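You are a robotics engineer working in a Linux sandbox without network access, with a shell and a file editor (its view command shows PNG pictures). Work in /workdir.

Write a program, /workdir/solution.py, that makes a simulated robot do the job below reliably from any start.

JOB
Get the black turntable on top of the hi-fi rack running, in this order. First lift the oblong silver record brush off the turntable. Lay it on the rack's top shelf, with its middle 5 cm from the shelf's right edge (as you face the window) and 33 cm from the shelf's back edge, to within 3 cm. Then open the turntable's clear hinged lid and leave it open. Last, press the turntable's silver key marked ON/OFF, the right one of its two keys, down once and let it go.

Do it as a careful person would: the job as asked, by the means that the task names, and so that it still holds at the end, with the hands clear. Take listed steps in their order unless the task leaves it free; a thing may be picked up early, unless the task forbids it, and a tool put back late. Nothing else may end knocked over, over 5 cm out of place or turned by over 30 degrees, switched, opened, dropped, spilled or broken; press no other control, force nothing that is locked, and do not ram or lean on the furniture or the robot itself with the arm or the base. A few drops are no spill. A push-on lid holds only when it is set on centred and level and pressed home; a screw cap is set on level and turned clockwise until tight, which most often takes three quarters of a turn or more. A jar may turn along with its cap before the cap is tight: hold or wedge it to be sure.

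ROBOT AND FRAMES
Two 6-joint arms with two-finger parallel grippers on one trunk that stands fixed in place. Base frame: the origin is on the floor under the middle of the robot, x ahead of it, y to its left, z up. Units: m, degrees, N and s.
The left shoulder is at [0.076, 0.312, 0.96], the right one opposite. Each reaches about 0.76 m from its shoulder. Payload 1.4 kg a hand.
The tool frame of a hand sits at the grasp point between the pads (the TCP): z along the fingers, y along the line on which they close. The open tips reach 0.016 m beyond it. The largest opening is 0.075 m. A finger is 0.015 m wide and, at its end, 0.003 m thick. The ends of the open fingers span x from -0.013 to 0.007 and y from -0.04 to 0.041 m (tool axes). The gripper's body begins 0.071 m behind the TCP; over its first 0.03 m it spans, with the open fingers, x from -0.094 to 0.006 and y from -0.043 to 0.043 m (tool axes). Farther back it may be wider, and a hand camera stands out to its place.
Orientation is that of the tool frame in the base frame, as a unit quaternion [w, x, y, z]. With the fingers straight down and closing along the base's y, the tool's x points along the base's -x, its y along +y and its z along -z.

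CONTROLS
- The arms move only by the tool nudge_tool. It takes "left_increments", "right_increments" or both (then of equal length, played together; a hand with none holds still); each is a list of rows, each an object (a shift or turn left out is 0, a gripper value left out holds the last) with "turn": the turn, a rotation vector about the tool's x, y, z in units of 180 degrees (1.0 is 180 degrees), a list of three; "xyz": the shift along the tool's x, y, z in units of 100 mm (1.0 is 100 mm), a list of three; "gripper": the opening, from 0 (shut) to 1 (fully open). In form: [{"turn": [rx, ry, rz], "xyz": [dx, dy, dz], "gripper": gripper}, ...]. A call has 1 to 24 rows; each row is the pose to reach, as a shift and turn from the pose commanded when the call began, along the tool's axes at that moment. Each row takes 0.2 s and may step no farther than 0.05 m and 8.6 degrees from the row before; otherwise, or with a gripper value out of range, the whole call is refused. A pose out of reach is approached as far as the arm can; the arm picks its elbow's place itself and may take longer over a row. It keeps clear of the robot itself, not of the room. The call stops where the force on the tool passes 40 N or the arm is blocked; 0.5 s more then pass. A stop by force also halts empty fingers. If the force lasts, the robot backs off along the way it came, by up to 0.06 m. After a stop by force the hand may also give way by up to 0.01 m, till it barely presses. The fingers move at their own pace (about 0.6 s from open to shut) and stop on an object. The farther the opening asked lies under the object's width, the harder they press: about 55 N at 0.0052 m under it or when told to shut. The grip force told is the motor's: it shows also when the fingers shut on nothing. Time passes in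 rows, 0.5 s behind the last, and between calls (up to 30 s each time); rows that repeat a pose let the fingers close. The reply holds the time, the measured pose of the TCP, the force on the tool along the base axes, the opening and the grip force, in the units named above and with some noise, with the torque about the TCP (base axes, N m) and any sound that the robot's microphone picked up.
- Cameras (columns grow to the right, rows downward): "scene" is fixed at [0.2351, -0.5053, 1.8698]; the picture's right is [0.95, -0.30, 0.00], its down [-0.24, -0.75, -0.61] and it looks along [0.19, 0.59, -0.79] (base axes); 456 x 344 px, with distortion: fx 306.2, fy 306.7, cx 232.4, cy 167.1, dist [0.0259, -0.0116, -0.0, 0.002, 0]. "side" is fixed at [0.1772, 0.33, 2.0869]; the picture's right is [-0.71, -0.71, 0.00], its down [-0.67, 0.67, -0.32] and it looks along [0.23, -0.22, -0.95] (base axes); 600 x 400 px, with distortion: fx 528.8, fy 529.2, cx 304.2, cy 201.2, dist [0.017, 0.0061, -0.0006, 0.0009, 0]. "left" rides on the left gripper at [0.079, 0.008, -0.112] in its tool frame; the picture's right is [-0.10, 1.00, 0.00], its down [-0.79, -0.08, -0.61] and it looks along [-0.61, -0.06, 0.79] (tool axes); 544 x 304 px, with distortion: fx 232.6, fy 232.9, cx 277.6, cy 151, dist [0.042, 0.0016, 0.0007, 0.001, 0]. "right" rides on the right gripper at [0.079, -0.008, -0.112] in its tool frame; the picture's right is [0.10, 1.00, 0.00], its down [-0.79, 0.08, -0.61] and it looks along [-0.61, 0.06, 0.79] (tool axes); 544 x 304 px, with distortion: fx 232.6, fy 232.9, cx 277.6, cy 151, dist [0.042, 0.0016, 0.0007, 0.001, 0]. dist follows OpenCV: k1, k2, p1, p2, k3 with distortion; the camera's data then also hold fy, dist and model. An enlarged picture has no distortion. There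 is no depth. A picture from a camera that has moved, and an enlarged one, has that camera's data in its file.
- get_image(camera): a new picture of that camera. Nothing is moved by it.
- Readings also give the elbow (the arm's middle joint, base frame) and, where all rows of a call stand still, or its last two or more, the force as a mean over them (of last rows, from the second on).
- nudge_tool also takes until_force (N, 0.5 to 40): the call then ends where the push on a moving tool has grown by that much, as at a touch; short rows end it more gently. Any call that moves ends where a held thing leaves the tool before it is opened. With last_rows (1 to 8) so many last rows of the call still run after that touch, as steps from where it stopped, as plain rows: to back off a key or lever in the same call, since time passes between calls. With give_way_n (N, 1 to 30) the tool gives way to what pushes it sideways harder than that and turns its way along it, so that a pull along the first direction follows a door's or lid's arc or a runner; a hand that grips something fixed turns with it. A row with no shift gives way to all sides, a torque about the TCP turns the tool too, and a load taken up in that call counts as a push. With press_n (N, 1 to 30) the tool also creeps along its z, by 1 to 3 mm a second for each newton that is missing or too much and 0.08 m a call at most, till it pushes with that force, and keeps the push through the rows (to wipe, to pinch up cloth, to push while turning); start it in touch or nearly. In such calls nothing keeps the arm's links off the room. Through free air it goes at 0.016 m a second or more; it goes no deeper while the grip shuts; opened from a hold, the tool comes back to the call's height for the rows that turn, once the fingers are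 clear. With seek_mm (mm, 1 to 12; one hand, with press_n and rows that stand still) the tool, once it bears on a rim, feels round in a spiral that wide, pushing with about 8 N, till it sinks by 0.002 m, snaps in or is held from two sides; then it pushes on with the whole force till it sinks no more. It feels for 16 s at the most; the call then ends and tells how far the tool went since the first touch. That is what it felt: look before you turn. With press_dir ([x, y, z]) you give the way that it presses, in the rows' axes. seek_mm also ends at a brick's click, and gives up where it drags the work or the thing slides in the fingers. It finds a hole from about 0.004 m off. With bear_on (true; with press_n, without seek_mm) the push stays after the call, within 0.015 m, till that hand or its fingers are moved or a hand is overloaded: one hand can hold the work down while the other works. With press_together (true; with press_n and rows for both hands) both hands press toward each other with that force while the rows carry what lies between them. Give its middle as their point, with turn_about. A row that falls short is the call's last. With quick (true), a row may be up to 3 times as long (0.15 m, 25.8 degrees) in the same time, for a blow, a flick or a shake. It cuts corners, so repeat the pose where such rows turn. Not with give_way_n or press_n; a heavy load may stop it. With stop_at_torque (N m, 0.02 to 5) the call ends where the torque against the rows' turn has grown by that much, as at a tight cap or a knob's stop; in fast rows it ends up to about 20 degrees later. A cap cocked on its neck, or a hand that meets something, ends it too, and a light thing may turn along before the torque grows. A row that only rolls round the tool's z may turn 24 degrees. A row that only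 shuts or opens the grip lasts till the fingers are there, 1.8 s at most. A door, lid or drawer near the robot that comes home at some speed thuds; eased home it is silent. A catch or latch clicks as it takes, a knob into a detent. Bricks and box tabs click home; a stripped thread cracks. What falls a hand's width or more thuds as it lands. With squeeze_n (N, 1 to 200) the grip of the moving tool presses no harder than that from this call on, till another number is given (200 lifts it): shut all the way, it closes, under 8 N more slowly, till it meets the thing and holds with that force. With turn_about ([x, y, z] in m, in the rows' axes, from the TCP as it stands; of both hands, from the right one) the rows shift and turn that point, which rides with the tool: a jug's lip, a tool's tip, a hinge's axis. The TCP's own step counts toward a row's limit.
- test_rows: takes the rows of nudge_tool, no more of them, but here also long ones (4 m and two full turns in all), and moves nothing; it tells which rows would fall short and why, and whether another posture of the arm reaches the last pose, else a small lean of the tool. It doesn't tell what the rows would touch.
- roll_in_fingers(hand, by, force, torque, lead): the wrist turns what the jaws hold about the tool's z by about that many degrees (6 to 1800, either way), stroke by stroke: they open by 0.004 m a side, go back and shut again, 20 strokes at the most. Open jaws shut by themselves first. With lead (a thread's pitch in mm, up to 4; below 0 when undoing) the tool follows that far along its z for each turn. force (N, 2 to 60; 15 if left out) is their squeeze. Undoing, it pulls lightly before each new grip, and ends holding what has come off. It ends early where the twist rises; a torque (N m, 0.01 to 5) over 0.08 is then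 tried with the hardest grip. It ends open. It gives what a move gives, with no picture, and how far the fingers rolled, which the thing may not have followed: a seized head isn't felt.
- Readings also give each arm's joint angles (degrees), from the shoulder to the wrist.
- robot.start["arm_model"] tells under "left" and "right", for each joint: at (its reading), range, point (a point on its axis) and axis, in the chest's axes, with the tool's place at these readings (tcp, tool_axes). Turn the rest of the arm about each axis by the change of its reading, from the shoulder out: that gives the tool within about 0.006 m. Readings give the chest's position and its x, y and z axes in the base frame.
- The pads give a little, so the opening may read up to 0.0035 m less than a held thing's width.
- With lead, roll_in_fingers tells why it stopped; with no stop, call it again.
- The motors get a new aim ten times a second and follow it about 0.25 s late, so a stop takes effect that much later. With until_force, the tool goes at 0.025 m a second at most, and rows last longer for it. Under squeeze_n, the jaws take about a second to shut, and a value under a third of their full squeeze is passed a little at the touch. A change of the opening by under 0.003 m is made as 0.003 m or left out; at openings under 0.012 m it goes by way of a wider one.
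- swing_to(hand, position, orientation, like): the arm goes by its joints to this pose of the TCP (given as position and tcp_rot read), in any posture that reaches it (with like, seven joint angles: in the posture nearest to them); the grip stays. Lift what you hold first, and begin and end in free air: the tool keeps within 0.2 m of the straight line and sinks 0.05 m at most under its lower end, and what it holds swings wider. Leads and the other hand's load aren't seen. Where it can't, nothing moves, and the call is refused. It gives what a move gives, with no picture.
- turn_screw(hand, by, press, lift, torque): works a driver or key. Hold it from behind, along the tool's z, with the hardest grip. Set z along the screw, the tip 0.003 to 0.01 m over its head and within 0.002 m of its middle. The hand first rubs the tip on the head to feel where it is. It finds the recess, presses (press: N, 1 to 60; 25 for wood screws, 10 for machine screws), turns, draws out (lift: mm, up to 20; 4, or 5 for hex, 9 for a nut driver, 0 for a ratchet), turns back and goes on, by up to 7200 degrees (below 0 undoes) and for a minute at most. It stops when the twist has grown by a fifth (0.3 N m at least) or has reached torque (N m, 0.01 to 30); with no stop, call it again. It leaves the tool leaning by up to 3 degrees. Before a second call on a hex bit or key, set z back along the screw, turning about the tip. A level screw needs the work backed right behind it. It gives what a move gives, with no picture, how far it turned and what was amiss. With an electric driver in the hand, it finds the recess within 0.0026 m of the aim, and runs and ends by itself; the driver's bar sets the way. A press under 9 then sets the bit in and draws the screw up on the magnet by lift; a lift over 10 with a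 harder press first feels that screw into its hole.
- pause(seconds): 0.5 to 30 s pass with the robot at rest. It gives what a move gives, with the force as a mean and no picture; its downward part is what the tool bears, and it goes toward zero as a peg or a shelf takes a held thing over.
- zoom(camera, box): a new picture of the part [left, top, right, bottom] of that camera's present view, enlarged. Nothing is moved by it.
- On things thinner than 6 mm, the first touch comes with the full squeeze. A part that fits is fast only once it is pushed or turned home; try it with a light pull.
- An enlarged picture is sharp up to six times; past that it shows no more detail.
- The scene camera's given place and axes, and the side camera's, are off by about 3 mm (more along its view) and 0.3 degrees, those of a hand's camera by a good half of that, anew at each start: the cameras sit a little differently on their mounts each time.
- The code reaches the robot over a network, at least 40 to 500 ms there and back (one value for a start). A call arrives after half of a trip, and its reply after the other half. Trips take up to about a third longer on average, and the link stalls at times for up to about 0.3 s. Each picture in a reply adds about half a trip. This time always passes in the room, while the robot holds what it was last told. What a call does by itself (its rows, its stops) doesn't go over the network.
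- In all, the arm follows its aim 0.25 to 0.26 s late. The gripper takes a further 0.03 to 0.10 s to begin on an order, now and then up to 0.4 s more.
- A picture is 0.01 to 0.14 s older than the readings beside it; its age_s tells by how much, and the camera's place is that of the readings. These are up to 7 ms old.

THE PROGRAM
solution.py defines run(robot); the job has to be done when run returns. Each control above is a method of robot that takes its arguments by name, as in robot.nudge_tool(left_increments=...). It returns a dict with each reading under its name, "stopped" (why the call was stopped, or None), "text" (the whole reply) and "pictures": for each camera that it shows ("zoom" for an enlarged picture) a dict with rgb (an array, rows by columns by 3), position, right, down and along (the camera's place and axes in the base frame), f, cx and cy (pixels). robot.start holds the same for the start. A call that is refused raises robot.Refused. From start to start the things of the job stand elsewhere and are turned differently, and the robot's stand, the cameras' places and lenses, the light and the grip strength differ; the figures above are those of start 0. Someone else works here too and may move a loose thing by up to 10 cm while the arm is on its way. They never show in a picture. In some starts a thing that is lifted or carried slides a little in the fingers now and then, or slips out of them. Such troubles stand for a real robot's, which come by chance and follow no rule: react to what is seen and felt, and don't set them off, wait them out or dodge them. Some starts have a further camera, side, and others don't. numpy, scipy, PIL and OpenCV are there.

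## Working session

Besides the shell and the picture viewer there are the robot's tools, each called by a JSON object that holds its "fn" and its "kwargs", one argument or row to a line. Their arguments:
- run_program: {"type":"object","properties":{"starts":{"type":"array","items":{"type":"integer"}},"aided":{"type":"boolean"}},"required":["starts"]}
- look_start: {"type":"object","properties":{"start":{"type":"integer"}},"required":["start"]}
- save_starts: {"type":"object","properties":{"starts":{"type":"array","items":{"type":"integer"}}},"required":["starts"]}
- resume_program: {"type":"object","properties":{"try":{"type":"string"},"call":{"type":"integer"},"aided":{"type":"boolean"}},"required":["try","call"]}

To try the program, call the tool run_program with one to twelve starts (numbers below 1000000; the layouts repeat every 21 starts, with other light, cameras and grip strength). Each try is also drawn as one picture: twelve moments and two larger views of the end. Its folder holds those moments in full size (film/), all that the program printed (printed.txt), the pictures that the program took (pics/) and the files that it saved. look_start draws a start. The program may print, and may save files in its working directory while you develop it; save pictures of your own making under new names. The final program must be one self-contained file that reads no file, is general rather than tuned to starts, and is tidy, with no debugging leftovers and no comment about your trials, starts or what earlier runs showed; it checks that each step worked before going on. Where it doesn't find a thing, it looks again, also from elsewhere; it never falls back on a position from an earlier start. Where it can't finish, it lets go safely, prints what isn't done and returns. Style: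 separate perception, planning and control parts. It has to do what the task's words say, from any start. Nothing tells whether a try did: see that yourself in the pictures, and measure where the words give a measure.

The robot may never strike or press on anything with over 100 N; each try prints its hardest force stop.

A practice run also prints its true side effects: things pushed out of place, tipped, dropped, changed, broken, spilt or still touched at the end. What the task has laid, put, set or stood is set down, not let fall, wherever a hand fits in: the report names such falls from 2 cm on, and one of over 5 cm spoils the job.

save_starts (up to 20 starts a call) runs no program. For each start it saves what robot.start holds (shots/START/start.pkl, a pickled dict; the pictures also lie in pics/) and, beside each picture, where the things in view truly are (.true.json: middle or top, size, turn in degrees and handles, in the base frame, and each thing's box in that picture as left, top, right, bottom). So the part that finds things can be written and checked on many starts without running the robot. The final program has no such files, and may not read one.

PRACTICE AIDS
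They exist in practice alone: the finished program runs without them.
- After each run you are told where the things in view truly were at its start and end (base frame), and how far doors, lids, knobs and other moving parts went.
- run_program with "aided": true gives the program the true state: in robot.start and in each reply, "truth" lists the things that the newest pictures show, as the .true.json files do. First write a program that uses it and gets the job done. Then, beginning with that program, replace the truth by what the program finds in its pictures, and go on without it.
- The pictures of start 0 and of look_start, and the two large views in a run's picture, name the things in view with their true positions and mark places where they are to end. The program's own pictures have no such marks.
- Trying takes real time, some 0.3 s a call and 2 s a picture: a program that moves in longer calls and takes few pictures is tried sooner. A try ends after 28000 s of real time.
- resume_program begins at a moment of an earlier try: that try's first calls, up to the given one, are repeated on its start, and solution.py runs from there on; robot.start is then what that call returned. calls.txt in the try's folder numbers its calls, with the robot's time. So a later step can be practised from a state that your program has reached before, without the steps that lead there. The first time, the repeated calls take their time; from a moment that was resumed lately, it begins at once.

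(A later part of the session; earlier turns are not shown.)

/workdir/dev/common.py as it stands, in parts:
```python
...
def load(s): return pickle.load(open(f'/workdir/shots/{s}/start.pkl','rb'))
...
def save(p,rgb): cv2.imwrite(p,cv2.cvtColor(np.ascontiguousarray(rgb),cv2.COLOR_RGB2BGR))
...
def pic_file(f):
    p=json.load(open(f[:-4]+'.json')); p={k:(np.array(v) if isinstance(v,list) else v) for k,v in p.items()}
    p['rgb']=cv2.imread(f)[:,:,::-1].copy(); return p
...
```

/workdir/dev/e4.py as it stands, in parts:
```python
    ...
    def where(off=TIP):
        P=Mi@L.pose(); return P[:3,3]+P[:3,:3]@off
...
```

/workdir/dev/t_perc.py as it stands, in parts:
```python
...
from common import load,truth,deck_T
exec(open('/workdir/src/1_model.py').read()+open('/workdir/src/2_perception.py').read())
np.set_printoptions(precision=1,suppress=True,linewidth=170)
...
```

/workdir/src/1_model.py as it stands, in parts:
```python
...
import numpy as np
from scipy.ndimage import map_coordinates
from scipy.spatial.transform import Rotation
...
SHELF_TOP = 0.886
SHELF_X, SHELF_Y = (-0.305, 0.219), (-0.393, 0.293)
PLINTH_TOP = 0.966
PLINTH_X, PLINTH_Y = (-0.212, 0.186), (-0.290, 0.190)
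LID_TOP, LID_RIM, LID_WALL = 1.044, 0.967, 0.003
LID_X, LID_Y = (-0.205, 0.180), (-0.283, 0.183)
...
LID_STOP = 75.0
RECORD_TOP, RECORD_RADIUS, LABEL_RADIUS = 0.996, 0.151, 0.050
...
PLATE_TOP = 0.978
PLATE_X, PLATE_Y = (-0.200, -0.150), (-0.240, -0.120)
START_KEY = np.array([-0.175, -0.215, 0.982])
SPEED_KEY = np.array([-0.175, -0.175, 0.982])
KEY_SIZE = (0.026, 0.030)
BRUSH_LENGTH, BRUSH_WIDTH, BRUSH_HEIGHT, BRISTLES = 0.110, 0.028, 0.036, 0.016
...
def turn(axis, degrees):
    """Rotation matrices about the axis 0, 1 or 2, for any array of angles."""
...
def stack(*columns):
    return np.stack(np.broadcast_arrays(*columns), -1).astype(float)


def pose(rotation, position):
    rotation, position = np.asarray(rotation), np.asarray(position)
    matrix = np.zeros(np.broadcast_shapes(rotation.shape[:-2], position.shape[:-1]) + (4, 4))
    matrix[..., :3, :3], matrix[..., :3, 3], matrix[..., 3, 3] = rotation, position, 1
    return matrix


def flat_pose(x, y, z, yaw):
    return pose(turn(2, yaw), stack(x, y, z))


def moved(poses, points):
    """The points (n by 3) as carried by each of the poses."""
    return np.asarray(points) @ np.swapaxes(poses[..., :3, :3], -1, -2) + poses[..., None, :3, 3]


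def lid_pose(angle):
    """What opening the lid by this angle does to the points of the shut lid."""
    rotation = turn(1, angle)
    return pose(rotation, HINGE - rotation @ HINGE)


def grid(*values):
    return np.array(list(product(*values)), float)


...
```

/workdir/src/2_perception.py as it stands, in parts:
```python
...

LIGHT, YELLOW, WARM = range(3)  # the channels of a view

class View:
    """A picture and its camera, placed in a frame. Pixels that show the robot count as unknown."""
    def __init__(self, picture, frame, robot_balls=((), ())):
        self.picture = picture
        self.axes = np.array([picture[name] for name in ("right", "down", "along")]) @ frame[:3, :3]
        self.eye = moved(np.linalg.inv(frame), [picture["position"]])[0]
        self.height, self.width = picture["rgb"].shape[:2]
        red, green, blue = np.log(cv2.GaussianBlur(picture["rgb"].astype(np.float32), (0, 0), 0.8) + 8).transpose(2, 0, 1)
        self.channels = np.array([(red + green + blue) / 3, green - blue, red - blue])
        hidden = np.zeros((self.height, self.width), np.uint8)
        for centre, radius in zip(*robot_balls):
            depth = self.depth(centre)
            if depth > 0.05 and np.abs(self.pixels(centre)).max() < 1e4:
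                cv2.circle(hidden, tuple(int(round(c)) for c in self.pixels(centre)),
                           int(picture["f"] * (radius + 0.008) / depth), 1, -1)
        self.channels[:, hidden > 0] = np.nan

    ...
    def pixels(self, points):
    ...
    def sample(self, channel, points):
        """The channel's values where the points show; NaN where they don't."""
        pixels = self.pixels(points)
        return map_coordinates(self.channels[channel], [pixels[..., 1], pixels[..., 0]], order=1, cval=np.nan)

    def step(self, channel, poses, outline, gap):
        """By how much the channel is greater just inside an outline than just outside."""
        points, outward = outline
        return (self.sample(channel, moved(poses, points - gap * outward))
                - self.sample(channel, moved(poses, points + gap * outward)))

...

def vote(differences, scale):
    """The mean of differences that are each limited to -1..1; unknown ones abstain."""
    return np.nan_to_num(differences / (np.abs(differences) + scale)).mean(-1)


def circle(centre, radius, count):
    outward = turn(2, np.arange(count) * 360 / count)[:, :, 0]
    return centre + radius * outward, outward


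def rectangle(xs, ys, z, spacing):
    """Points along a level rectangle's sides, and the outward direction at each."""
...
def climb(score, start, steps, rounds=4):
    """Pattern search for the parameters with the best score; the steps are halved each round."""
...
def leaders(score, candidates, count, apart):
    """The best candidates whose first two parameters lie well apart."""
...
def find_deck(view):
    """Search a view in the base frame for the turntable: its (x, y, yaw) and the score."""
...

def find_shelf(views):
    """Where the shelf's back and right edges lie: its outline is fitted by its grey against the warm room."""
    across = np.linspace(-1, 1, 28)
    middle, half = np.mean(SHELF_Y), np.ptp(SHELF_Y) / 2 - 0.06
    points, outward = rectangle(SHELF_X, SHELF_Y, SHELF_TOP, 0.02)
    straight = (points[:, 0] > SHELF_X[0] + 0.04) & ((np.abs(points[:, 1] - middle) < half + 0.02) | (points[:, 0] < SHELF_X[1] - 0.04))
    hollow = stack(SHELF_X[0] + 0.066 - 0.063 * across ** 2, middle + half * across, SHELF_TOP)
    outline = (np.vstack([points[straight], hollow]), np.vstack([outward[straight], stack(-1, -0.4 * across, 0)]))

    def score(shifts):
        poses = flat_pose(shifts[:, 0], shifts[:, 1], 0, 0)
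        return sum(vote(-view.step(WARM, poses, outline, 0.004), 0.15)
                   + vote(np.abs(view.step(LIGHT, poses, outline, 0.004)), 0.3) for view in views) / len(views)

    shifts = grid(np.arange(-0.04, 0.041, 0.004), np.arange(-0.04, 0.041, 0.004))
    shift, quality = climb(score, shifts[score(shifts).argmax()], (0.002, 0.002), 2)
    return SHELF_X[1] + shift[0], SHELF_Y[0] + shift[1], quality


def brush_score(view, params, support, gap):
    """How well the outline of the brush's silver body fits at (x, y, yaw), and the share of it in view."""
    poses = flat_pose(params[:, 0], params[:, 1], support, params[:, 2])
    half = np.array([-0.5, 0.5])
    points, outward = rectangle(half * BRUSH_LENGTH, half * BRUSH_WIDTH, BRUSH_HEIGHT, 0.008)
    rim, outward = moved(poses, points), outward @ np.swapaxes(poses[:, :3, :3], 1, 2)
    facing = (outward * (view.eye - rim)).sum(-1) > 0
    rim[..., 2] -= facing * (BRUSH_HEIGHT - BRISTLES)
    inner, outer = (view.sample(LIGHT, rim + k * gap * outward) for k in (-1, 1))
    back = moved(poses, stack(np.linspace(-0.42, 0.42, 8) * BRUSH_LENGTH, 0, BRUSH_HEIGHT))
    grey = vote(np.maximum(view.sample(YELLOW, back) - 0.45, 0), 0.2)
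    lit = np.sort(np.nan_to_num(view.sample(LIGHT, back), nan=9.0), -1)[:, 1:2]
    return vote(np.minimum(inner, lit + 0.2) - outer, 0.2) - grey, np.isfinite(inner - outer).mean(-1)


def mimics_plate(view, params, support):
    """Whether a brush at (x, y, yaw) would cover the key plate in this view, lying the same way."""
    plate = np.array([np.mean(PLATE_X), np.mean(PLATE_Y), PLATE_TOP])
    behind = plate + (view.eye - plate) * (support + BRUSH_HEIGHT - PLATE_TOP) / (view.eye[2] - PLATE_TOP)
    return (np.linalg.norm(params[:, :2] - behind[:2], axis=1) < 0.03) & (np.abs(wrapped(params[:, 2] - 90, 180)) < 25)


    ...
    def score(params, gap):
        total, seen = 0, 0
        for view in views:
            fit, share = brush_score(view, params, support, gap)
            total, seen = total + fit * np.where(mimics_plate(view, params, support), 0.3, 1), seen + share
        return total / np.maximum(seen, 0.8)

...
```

View /workdir/v/show.png

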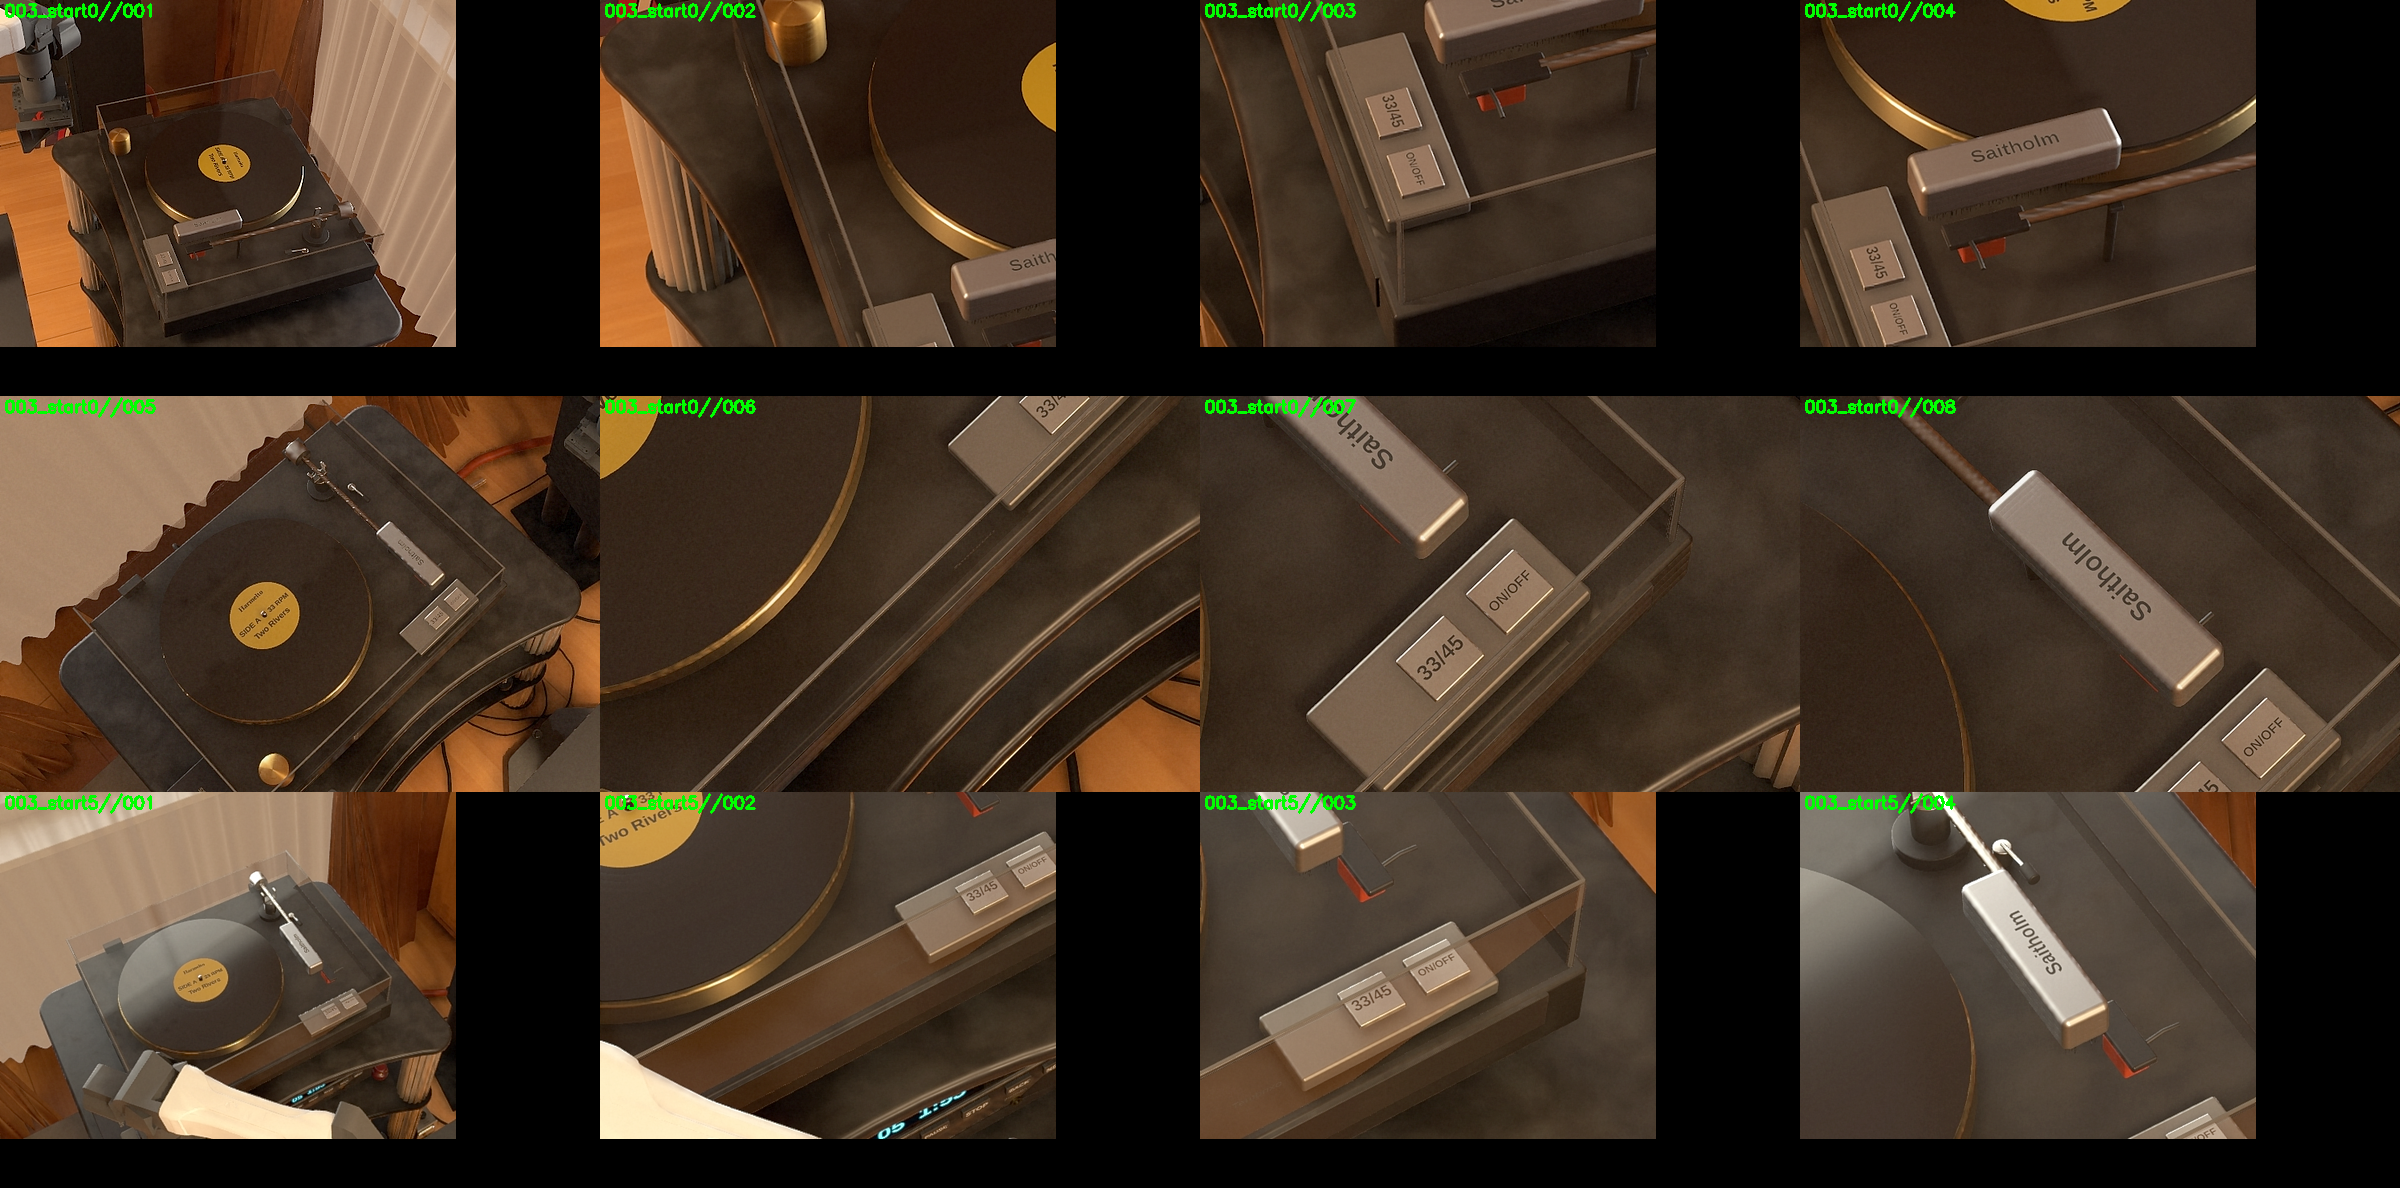

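```bash
cd /workdir/src; python - <<'EOF'
s=open('2_perception.py').read()
s=s.replace("LIGHT, YELLOW, WARM = range(3)","LIGHT, BLUE, YELLOW, WARM = range(4)")
s=s.replace("(red + green + blue) / 3, green - blue","(red + green + blue) / 3, blue, green - blue")
a=s.index("    rim, outward = moved(poses, points)"); b=s.index("def mimics_plate")
s=s[:a]+'''    rim, outward = moved(poses, points), outward @ np.swapaxes(poses[:, :3, :3], 1, 2)
    facing = (outward * (view.eye - rim)).sum(-1) > 0
    foot = rim - facing[..., None] * [0, 0, BRUSH_HEIGHT - BRISTLES]
    top, beside, flank, beyond = (view.sample(BLUE, line + k * gap * outward) for line in (rim, foot) for k in (-1, 1))
    back = view.sample(BLUE, moved(poses, stack(np.linspace(-0.42, 0.42, 8) * BRUSH_LENGTH, 0, BRUSH_HEIGHT)))
    lit = np.sort(np.nan_to_num(back, nan=9.0), -1)[:, 1:2] + 0.2
    top, flank = np.minimum(top, lit), np.minimum(flank, lit)
    fit = (vote(top - beside, 0.2) + vote(flank - beyond, 0.2) + vote(top - beyond, 0.6)) / 3
    return fit, np.isfinite(top - beyond).mean(-1)


'''+s[b:]
s=s.replace('''    def score(shifts):
        poses = flat_pose(shifts[:, 0], shifts[:, 1], 0, 0)
        return sum(vote(-view.step(WARM, poses, outline, 0.004), 0.15)
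                   + vote(np.abs(view.step(LIGHT, poses, outline, 0.004)), 0.3) for view in views) / len(views)
''','''    def score(shifts):
        poses, total = flat_pose(shifts[:, 0], shifts[:, 1], 0, 0), 0
        for view in views:
            shown = np.where(behind_turntable(view, moved(poses, outline[0])), np.nan, 1)
            total = total + (vote(-shown * view.step(WARM, poses, outline, 0.004), 0.15)
                             + vote(shown * np.abs(view.step(LIGHT, poses, outline, 0.004)), 0.3))
        return total / len(views)
''')
s=s.replace('''def find_shelf(views):''','''def behind_turntable(view, points):
    """Whether the turntable hides these points of the shelf."""
    hidden = False
    for z in (PLINTH_TOP - 0.03, PLINTH_TOP):
        x, y, _ = np.moveaxis(points + (view.eye - points) * (z - SHELF_TOP) / (view.eye[2] - SHELF_TOP), -1, 0)
        hidden = hidden | ((x > PLINTH_X[0] - 0.01) & (x < PLINTH_X[1] + 0.01)
                           & (y > PLINTH_Y[0] - 0.01) & (y < PLINTH_Y[1] + 0.01))
    return hidden


def find_shelf(views):''')
open('2_perception.py','w').write(s)
EOF
cd ../dev; python t_perc.py 0 40 | cut -c1-4,30-76,105-160
```

```text
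  0 1  sh  -3   1 q0.63  br    2   -0    0 q0.67 |  -8  -1 q0.68  br   -1   -0    0 q0.74 1.6s
  1 8  sh  -4   3 q0.42  br    1    4   -1 q0.55 |  -1   2 q0.73  br    0   -1    0 q0.72 2.4s
  2 0  sh  -0   1 q0.69  br    2    0   -2 q0.63 |  -4  -2 q0.90  br    1   -0    0 q0.77 2.5s
  3 6  sh  -1   1 q0.57  br    3    1   -3 q0.50 |   1  -2 q0.66  br    3    1    1 q0.73 2.3s
  4 5  sh  -1   1 q0.61  br   -0   -1   -1 q0.57 |  -1  -0 q0.62  br    2   -2    0 q0.62 1.6s
  5 1  sh  -6  -0 q0.65  br    2    0   -1 q0.69 |  37   1 q0.72  br    1    2    0 q0.75 1.5s
  6 9  sh  -4   2 q0.35  br   -0   -1   -4 q0.59 |  -3  -0 q0.76  br    0   -1    0 q0.73 1.6s
  7 2  sh   2  -1 q0.40  br    3    1   -4 q0.58 |  -2  -1 q1.03  br   -1   -0    0 q0.74 1.6s
  8 8  sh  36   2 q0.62  br    4   -1   -1 q0.63 |  -7  -3 q0.72  br   -0   -0    0 q0.81 1.5s
  9 9  sh   4   1 q0.99  br    2    0   -0 q0.55 |  -7  -0 q0.75  br   -1    1    0 q0.81 1.5s
 10 0  sh  -7  -3 q0.36  br    1   -1   -2 q0.65 |  -5  -2 q0.75  br   -0    1    0 q0.75 1.7s
 11 3  sh  -1   2 q0.50  br    3    3   -4 q0.56 |  -0  -0 q0.81  br    1   -4    0 q0.65 1.6s
 12 1  sh  -6  -3 q0.35  br    0   -6   -2 q0.51 |  -3   1 q1.03  br   -1   -1    0 q0.76 1.7s
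 13 6  sh   2   2 q0.78  br    2    1    0 q0.69 |  -2  -4 q0.63  br    2    0    0 q0.76 2.0s
 14 8  sh -10   2 q0.57  br    0    3   -0 q0.55 |  -0   4 q1.01  br    0    1   -0 q0.65 2.1s
 15 8  sh   1  -0 q0.64  br    1    4    0 q0.55 |  -1   1 q1.15  br    2   -1    2 q0.62 2.1s
 16 8  sh   2  -0 q0.66  br    3   -4    2 q0.55 |  -2  -1 q0.61  br    3    0   -0 q0.74 2.1s
 17 5  sh   5  -2 q0.89  br    0    2    4 q0.49 |  28  -2 q0.72  br    2    1    0 q0.74 2.0s
 18 0  sh  -2   1 q0.37  br    1    1   -6 q0.56 |  27  -3 q0.58  br    1    1    0 q0.71 2.0s
 19 6  sh  -0   2 q0.63  br    2   -1   -4 q0.55 |   2  -3 q1.19  br    2   -2   -0 q0.73 1.8s
 20 6  sh   4  -1 q0.77  br    0   -2    0 q0.64 |  -4  -4 q0.67  br   -1   -0    0 q0.78 1.5s
 21 3  sh   4  -3 q0.65  br    1    2    2 q0.61 |  -3   2 q0.67  br    2    1    0 q0.77 1.6s
 22 1  sh  13  -0 q0.80  br    3   -1    0 q0.48 |  15  -0 q0.64  br    2    3    0 q0.74 1.5s
 23 6  sh  -8  -4 q0.53  br   -1   -3    0 q0.64 |   2  -1 q0.90  br    1    1    0 q0.76 1.7s
 24 7  sh  -0   1 q1.02  br   -1   -1    2 q0.49 |  -3  -4 q0.89  br    2   -2    0 q0.72 1.6s
 25 5  sh  -4  -0 q0.44  br    2   -1   -0 q0.54 |  -4   1 q0.72  br    1   -0    0 q0.68 1.8s
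 26 2  sh  -6  -2 q0.62  br    1   -1    0 q0.67 |  -2   1 q0.75  br    1   -2    0 q0.63 1.5s
 27 5  sh  -1  -1 q0.54  br   -1   -3   -0 q0.64 |  -3   2 q1.05  br   -1    0    0 q0.77 1.5s
 28 2  sh  -0  -3 q0.79  br   -1    2   -0 q0.64 |  -5  -2 q0.75  br    0    0    0 q0.76 2.2s
 29 3  sh  -2   4 q0.73  br   -4   -0    1 q0.67 |   2   2 q0.96  br    1    1   -0 q0.75 2.1s
 30 0  sh  -2   3 q0.67  br    1   -1   -2 q0.62 |  -4  -5 q0.69  br    0   -0   -0 q0.79 2.1s
 31 2  sh   2   2 q0.88  br    3    2   -2 q0.68 |   1   5 q1.16  br    1    2    0 q0.76 2.2s
 32 1  sh  -7  -1 q0.71  br    4   -0    0 q0.65 |  35   3 q0.62  br    2    2    2 q0.74 2.1s
 33 0  sh  -4  -0 q0.40  br    0   -3   -2 q0.53 |  -3  -2 q0.64  br    2   -0    0 q0.79 2.2s
 34 4  sh  -8 -17 q0.25  br    5    1   -1 q0.56 |  -1   1 q1.26  br   -1    2    0 q0.73 2.2s
 35 1  sh   5  -1 q0.70  br   -2    2   -2 q0.44 |  -2   2 q1.17  br   -3    1    0 q0.59 2.4s
 36 8  sh  -1  -0 q0.35  br    3    1    0 q0.60 |   1   2 q1.05  br    3    3   -2 q0.56 2.3s
 37 3  sh   5   2 q0.58  br   -1   -3    0 q0.63 |   3  -8 q0.83  br    2   -1   -2 q0.63 2.3s
 38 9  sh  -3   1 q0.42  br    1    1   -2 q0.57 |  -2  -2 q1.07  br   -0   -4    0 q0.63 2.3s
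 39 7  sh   5  -0 q0.53  br    3    2    0 q0.62 |   4   2 q0.77  br    1    1    0 q0.75 2.4s
[-0.4  0.7  0.9 -0.1 -0.4  0.7] [3.6 3.8 0.4 0.3 9.
```

```bash
cd /workdir/src; python - <<'EOF'
s=open('2_perception.py').read()
a=s.index("def behind_turntable"); b=s.index("def brush_score")
s=s[:a]+'''def behind_turntable(view, points):
    """Whether the turntable hides these points of the shelf."""
    x, y, _ = np.moveaxis(points + (view.eye - points) * (PLINTH_TOP - SHELF_TOP) / (view.eye[2] - SHELF_TOP), -1, 0)
    return (x > PLINTH_X[0]) & (x < PLINTH_X[1] + 0.005) & (y > PLINTH_Y[0] - 0.005) & (y < PLINTH_Y[1] + 0.005)


def shelf_outline():
    """The shelf's two sides, its back and its four rounded corners."""
    radius = 0.045
    points, outward = rectangle(SHELF_X, SHELF_Y, SHELF_TOP, 0.015)
    low, high = np.array([SHELF_X, SHELF_Y]).T + [[radius], [-radius]]
    straight = ((points[:, :2] > low) & (points[:, :2] < high)).any(1) & (outward[:, 0] >= 0)
    rays = circle(np.zeros(3), 1, 44)[1]
    centres = np.c_[np.where(rays[:, :2] > 0, high, low), np.full(len(rays), SHELF_TOP)]
    return np.vstack([points[straight], centres + radius * rays]), np.vstack([outward[straight], rays])


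def find_shelf(views):
    """The x of the shelf's back edge, the y of its right edge and the score: it is grey, the room warm."""
    points, outward = outline = shelf_outline()

    def score(shifts):
        poses, total = flat_pose(shifts[:, 0], shifts[:, 1], 0, 0), 0
        for view in views:
            against_lower_shelves = (outward * (view.eye - points)).sum(-1) > 0.1
            weight = np.where(against_lower_shelves, 0.3, 1) * ~behind_turntable(view, points)
            total = total + (vote(-view.step(WARM, poses, outline, 0.004), 0.15, weight)
                             + vote(np.abs(view.step(LIGHT, poses, outline, 0.004)), 0.3, weight))
        return total / len(views) - 2 * np.linalg.norm(shifts, axis=1)

    shifts = grid(np.arange(-0.04, 0.041, 0.004), np.arange(-0.04, 0.041, 0.004))
    shift, quality = climb(score, shifts[score(shifts).argmax()], (0.002, 0.002), 2)
    return SHELF_X[1] + shift[0], SHELF_Y[0] + shift[1], quality


'''+s[b:]
s=s.replace('''def vote(differences, scale):''','''def vote(differences, scale, weights=None):''')
s=s.replace("return np.nan_to_num(differences / (np.abs(differences) + scale)).mean(-1)","return np.average(np.nan_to_num(differences / (np.abs(differences) + scale)), -1, weights)")
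open('2_perception.py','w').write(s)
EOF
cd ../dev; python t_perc.py 0 40 | python -c "
import sys,re
for l in sys.stdin: print(l[:3],re.findall(r'sh +(-?\d+) +(-?\d+) q(\S+)',l),end=' ')"
```

```text
  0 [('-0', '-0', '0.90'), ('-4', '-1', '0.97')]   1 [('-2', '1', '0.84'), ('1', '1', '0.78')]   2 [('2', '-1', '0.88'), ('1', '-1', '1.10')]   3 [('2', '-1', '1.02'), ('1', '-2', '0.89')]   4 [('-0', '1', '0.80'), ('2', '-0', '0.71')]   5 [('-3', '-0', '1.09'), ('-0', '-0', '0.96')]   6 [('-5', '1', '0.81'), ('2', '1', '0.78')]   7 [('-0', '-3', '0.84'), ('-0', '-0', '0.91')]   8 [('1', '1', '0.66'), ('-3', '-1', '1.01')]   9 [('1', '2', '0.93'), ('-3', '-0', '1.03')]  10 [('-1', '-4', '0.56'), ('-0', '-1', '1.01')]  11 [('2', '-1', '0.73'), ('1', '-0', '0.89')]  12 [('-3', '-3', '0.72'), ('-0', '-0', '0.95')]  13 [('1', '1', '1.18'), ('1', '-4', '0.86')]  14 [('-10', '-2', '0.80'), ('-3', '-3', '0.90')]  15 [('-0', '-0', '1.10'), ('1', '-0', '1.13')]  16 [('1', '-0', '0.65'), ('1', '-0', '0.93')]  17 [('3', '-2', '1.02'), ('1', '-2', '0.93')]  18 [('-1', '-0', '0.63'), ('-0', '-3', '0.65')]  19 [('1', '2', '0.98'), ('4', '-3', '1.16')]  20 [('1', '-1', '0.82'), ('2', '-4', '0.85')]  21 [('3', '-3', '1.01'), ('-1', '1', '0.94')]  22 [('12', '-1', '0.92'), ('1', '-0', '0.87')]  23 [('-4', '-1', '0.82'), ('4', '-1', '1.06')]  24 [('-4', '-0', '0.94'), ('1', '-3', '1.13')]  25 [('-4', '-1', '0.88'), ('2', '1', '1.18')]  26 [('-6', '3', '1.01'), ('1', '1', '0.85')]  27 [('-3', '-1', '0.90'), ('-2', '3', '0.93')]  28 [('3', '-3', '1.06'), ('-2', '-0', '1.01')]  29 [('-2', '4', '0.93'), ('2', '1', '1.03')]  30 [('-3', '2', '0.91'), ('2', '-5', '0.95')]  31 [('-0', '-8', '0.93'), ('2', '-0', '1.16')]  32 [('-3', '-0', '1.13'), ('-2', '-3', '0.83')]  33 [('-2', '1', '0.72'), ('-0',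 '-0', '0.86')]  34 [('-9', '-7', '0.64'), ('-1', '1', '1.13')]  35 [('5', '-4', '1.03'), ('-2', '2', '1.09')]  36 [('-2', '-1', '0.72'), ('-0', '3', '1.07')]  37 [('1', '2', '0.86'), ('-1', '1', '1.00')]  38 [('-2', '1', '0.90'), ('-0', '-2', '1.06')]  39 [('7', '-0', '1.09'), ('-2', '3', '0.99')] [-0 [] 
```

```bash
cd /workdir/src; cat >> 2_perception.py <<'EOF'
def lid_edges():
    """Points on the edges of the shut lid, and the direction of the edge at each."""
    points, outward = rectangle(LID_X, LID_Y, LID_TOP, 0.008)
    free = points[:, 0] < LID_X[1] - 0.06
    points, along = points[free], np.cross([0, 0, 1], outward[free])
    return np.vstack([points, points - [0, 0, LID_TOP - LID_RIM]]), np.vstack([along, along])


def find_lid(views, shut_views):
    """The lid's angle and how clearly it stands out, from what has changed since the lid was shut."""
    angles = np.arange(8, LID_STOP + 4, 0.5)
    points, along = lid_edges()
    poses = lid_pose(angles)
    edge, along = moved(poses, points), along @ np.swapaxes(poses[:, :3, :3], 1, 2)
    scores, seen = 0, 0
    for view, shut in zip(views, shut_views):
        across = np.cross(along, edge - view.eye)
        across *= 0.003 / np.linalg.norm(across, axis=-1, keepdims=True)
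        before, on, after = (view.sample(LIGHT, edge + k * across) - shut.sample(LIGHT, edge + k * across) for k in (-1, 0, 1))
        change = np.nan_to_num([after - before, 2 * on - after - before]).clip(-0.15, 0.15)
        steady = np.abs(uniform_filter1d(change, 7, axis=-1)).sum(0)
        scores, seen = scores + steady.sum(-1), seen + np.isfinite(before + on + after).sum(-1)
    scores = scores / np.maximum(seen, 0.25 * len(points))
    return angles[scores.argmax()], scores.max() / (np.median(scores) + 0.003)


def find_start_key(view):
    """Where a hand's camera sees the ON/OFF key, and the score of the plate with its two keys."""
    half = np.array([-0.5, 0.5])
    plate = rectangle(PLATE_X, PLATE_Y, PLATE_TOP, 0.005)
    keys = [rectangle(x + half * KEY_SIZE[0], y + half * KEY_SIZE[1], z, 0.004) for x, y, z in (START_KEY, SPEED_KEY)]
    keys = tuple(np.vstack(part) for part in zip(*keys))

    def score(params, gap):
        rotation = turn(2, params[:, 3]) @ turn(1, params[:, 4]) @ turn(0, params[:, 5])
        poses = pose(rotation, START_KEY + params[:, :3] - rotation @ START_KEY)
        doubt = ((params[:, 2:] / [0.05, 60, 40, 40]) ** 2).sum(-1)
        return (vote(view.step(LIGHT, poses, plate, gap), 0.25)
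                + vote(np.abs(view.step(LIGHT, poses, keys, 0.7 * gap)), 0.15) - doubt)

    shifts = np.arange(-0.03, 0.031, 0.003)
    candidates = grid(shifts, shifts, (-0.008, 0, 0.008), (-8, -4, 0, 4, 8), [0], [0])
    found = []
    for rough in leaders(lambda params: score(params, 0.003), candidates, 3, 0.006):
        closer, _ = climb(lambda params: score(params, 0.002), rough, (0.002, 0.002, 0.002, 2, 3, 3), 2)
        found.append(climb(lambda params: score(params, 0.001), closer, (0.001, 0.001, 0.001, 1, 2, 2), 2))
    params, quality = max(found, key=lambda result: result[1])
    return START_KEY + params[:3], quality


def label_turned(first, second):
    """Whether the print on the record's label has turned between two views; None if it can't be seen."""
    points = np.vstack([circle([0, 0, RECORD_TOP], radius, 180)[0] for radius in np.arange(0.012, 0.038, 0.002)])
    before, after = first.sample(LIGHT, points), second.sample(LIGHT, points)
    shown = np.isfinite(before + after)
    if shown.mean() < 0.5 or min(before[shown].std(), after[shown].std()) < 0.04:
        return None
    return np.corrcoef(before[shown], after[shown])[0, 1] < 0.7


EOF
sed -i 's/from scipy.ndimage import map_coordinates/from scipy.ndimage import map_coordinates, uniform_filter1d/' 1_model.py
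cd ../dev; cat > env.py <<'EOF'
import glob,sys,time,pickle,json,os
from common import load,truth,deck_T,pic_file,save,lab,gam
from common import grid as mosaic
exec(''.join(open(f).read() for f in sorted(glob.glob('/workdir/src/[1-4]_*.py'))))
np.set_printoptions(precision=3,suppress=True,linewidth=170)
def draw(view,pts,col=(0,255,0),im=None):
    im=np.ascontiguousarray(view.picture['rgb']).copy() if im is None else im
    for p in view.pixels(np.asarray(pts).reshape(-1,3)):
        if np.abs(p).max()<5000: cv2.circle(im,(int(round(p[0])),int(round(p[1]))),1,col,-1)
    return im
EOF
python - <<'EOF'
from env import *
M=flat_pose(0.59,0.304,0,0)
shut=View(load(0)['pictures']['scene'],M)
p,q=find_deck(View(load(0)['pictures']['scene'],np.eye(4))); F=flat_pose(p[0],p[1],0,p[2])
shut=View(load(0)['pictures']['scene'],F)
for f in sorted(glob.glob('/workdir/runs/010_start0/pics/*scene.png')):
    print(f[-13:],find_lid([View(pic_file(f),F)],[shut]))
ims=[]
for f in ['109_left','114_left','115_zoom']:
    v=View(pic_file('/workdir/runs/011_start0/pics/%s.png'%f),M); t=time.time()
    k,q=find_start_key(v); print(f,(k-START_KEY)*1000,q,time.time()-t)
    ims.append(draw(v,[k]))
save('/workdir/v/show.png',mosaic(ims,3))
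fs=sorted(glob.glob('/workdir/runs/012_start0/pics/*scene.png'))
print([label_turned(View(pic_file(a),F),View(pic_file(b),F)) for a,b in zip(fs,fs[1:])])
EOF
```

```text
067_scene.png (np.float64(16.0), np.float64(3.841425911529771))
070_scene.png (np.float64(16.0), np.float64(3.70685274168088))
087_scene.png (np.float64(59.0), np.float64(2.7196298148535374))
100_scene.png (np.float64(75.0), np.float64(3.363029710348735))
109_left [ 4.5 -5.  -2.5] 1.2142310704125299 1.1589856147766113
114_left [ 4.  -5.  -1.5] 1.2855791917800903 1.1968801021575928
115_zoom [ 4.5 -4.  -1.5] 1.2539720857832166 0.9568774700164795
[np.False_, np.True_, np.True_, np.True_, np.True_, np.True_, np.True_, np.True_, np.True_]
```

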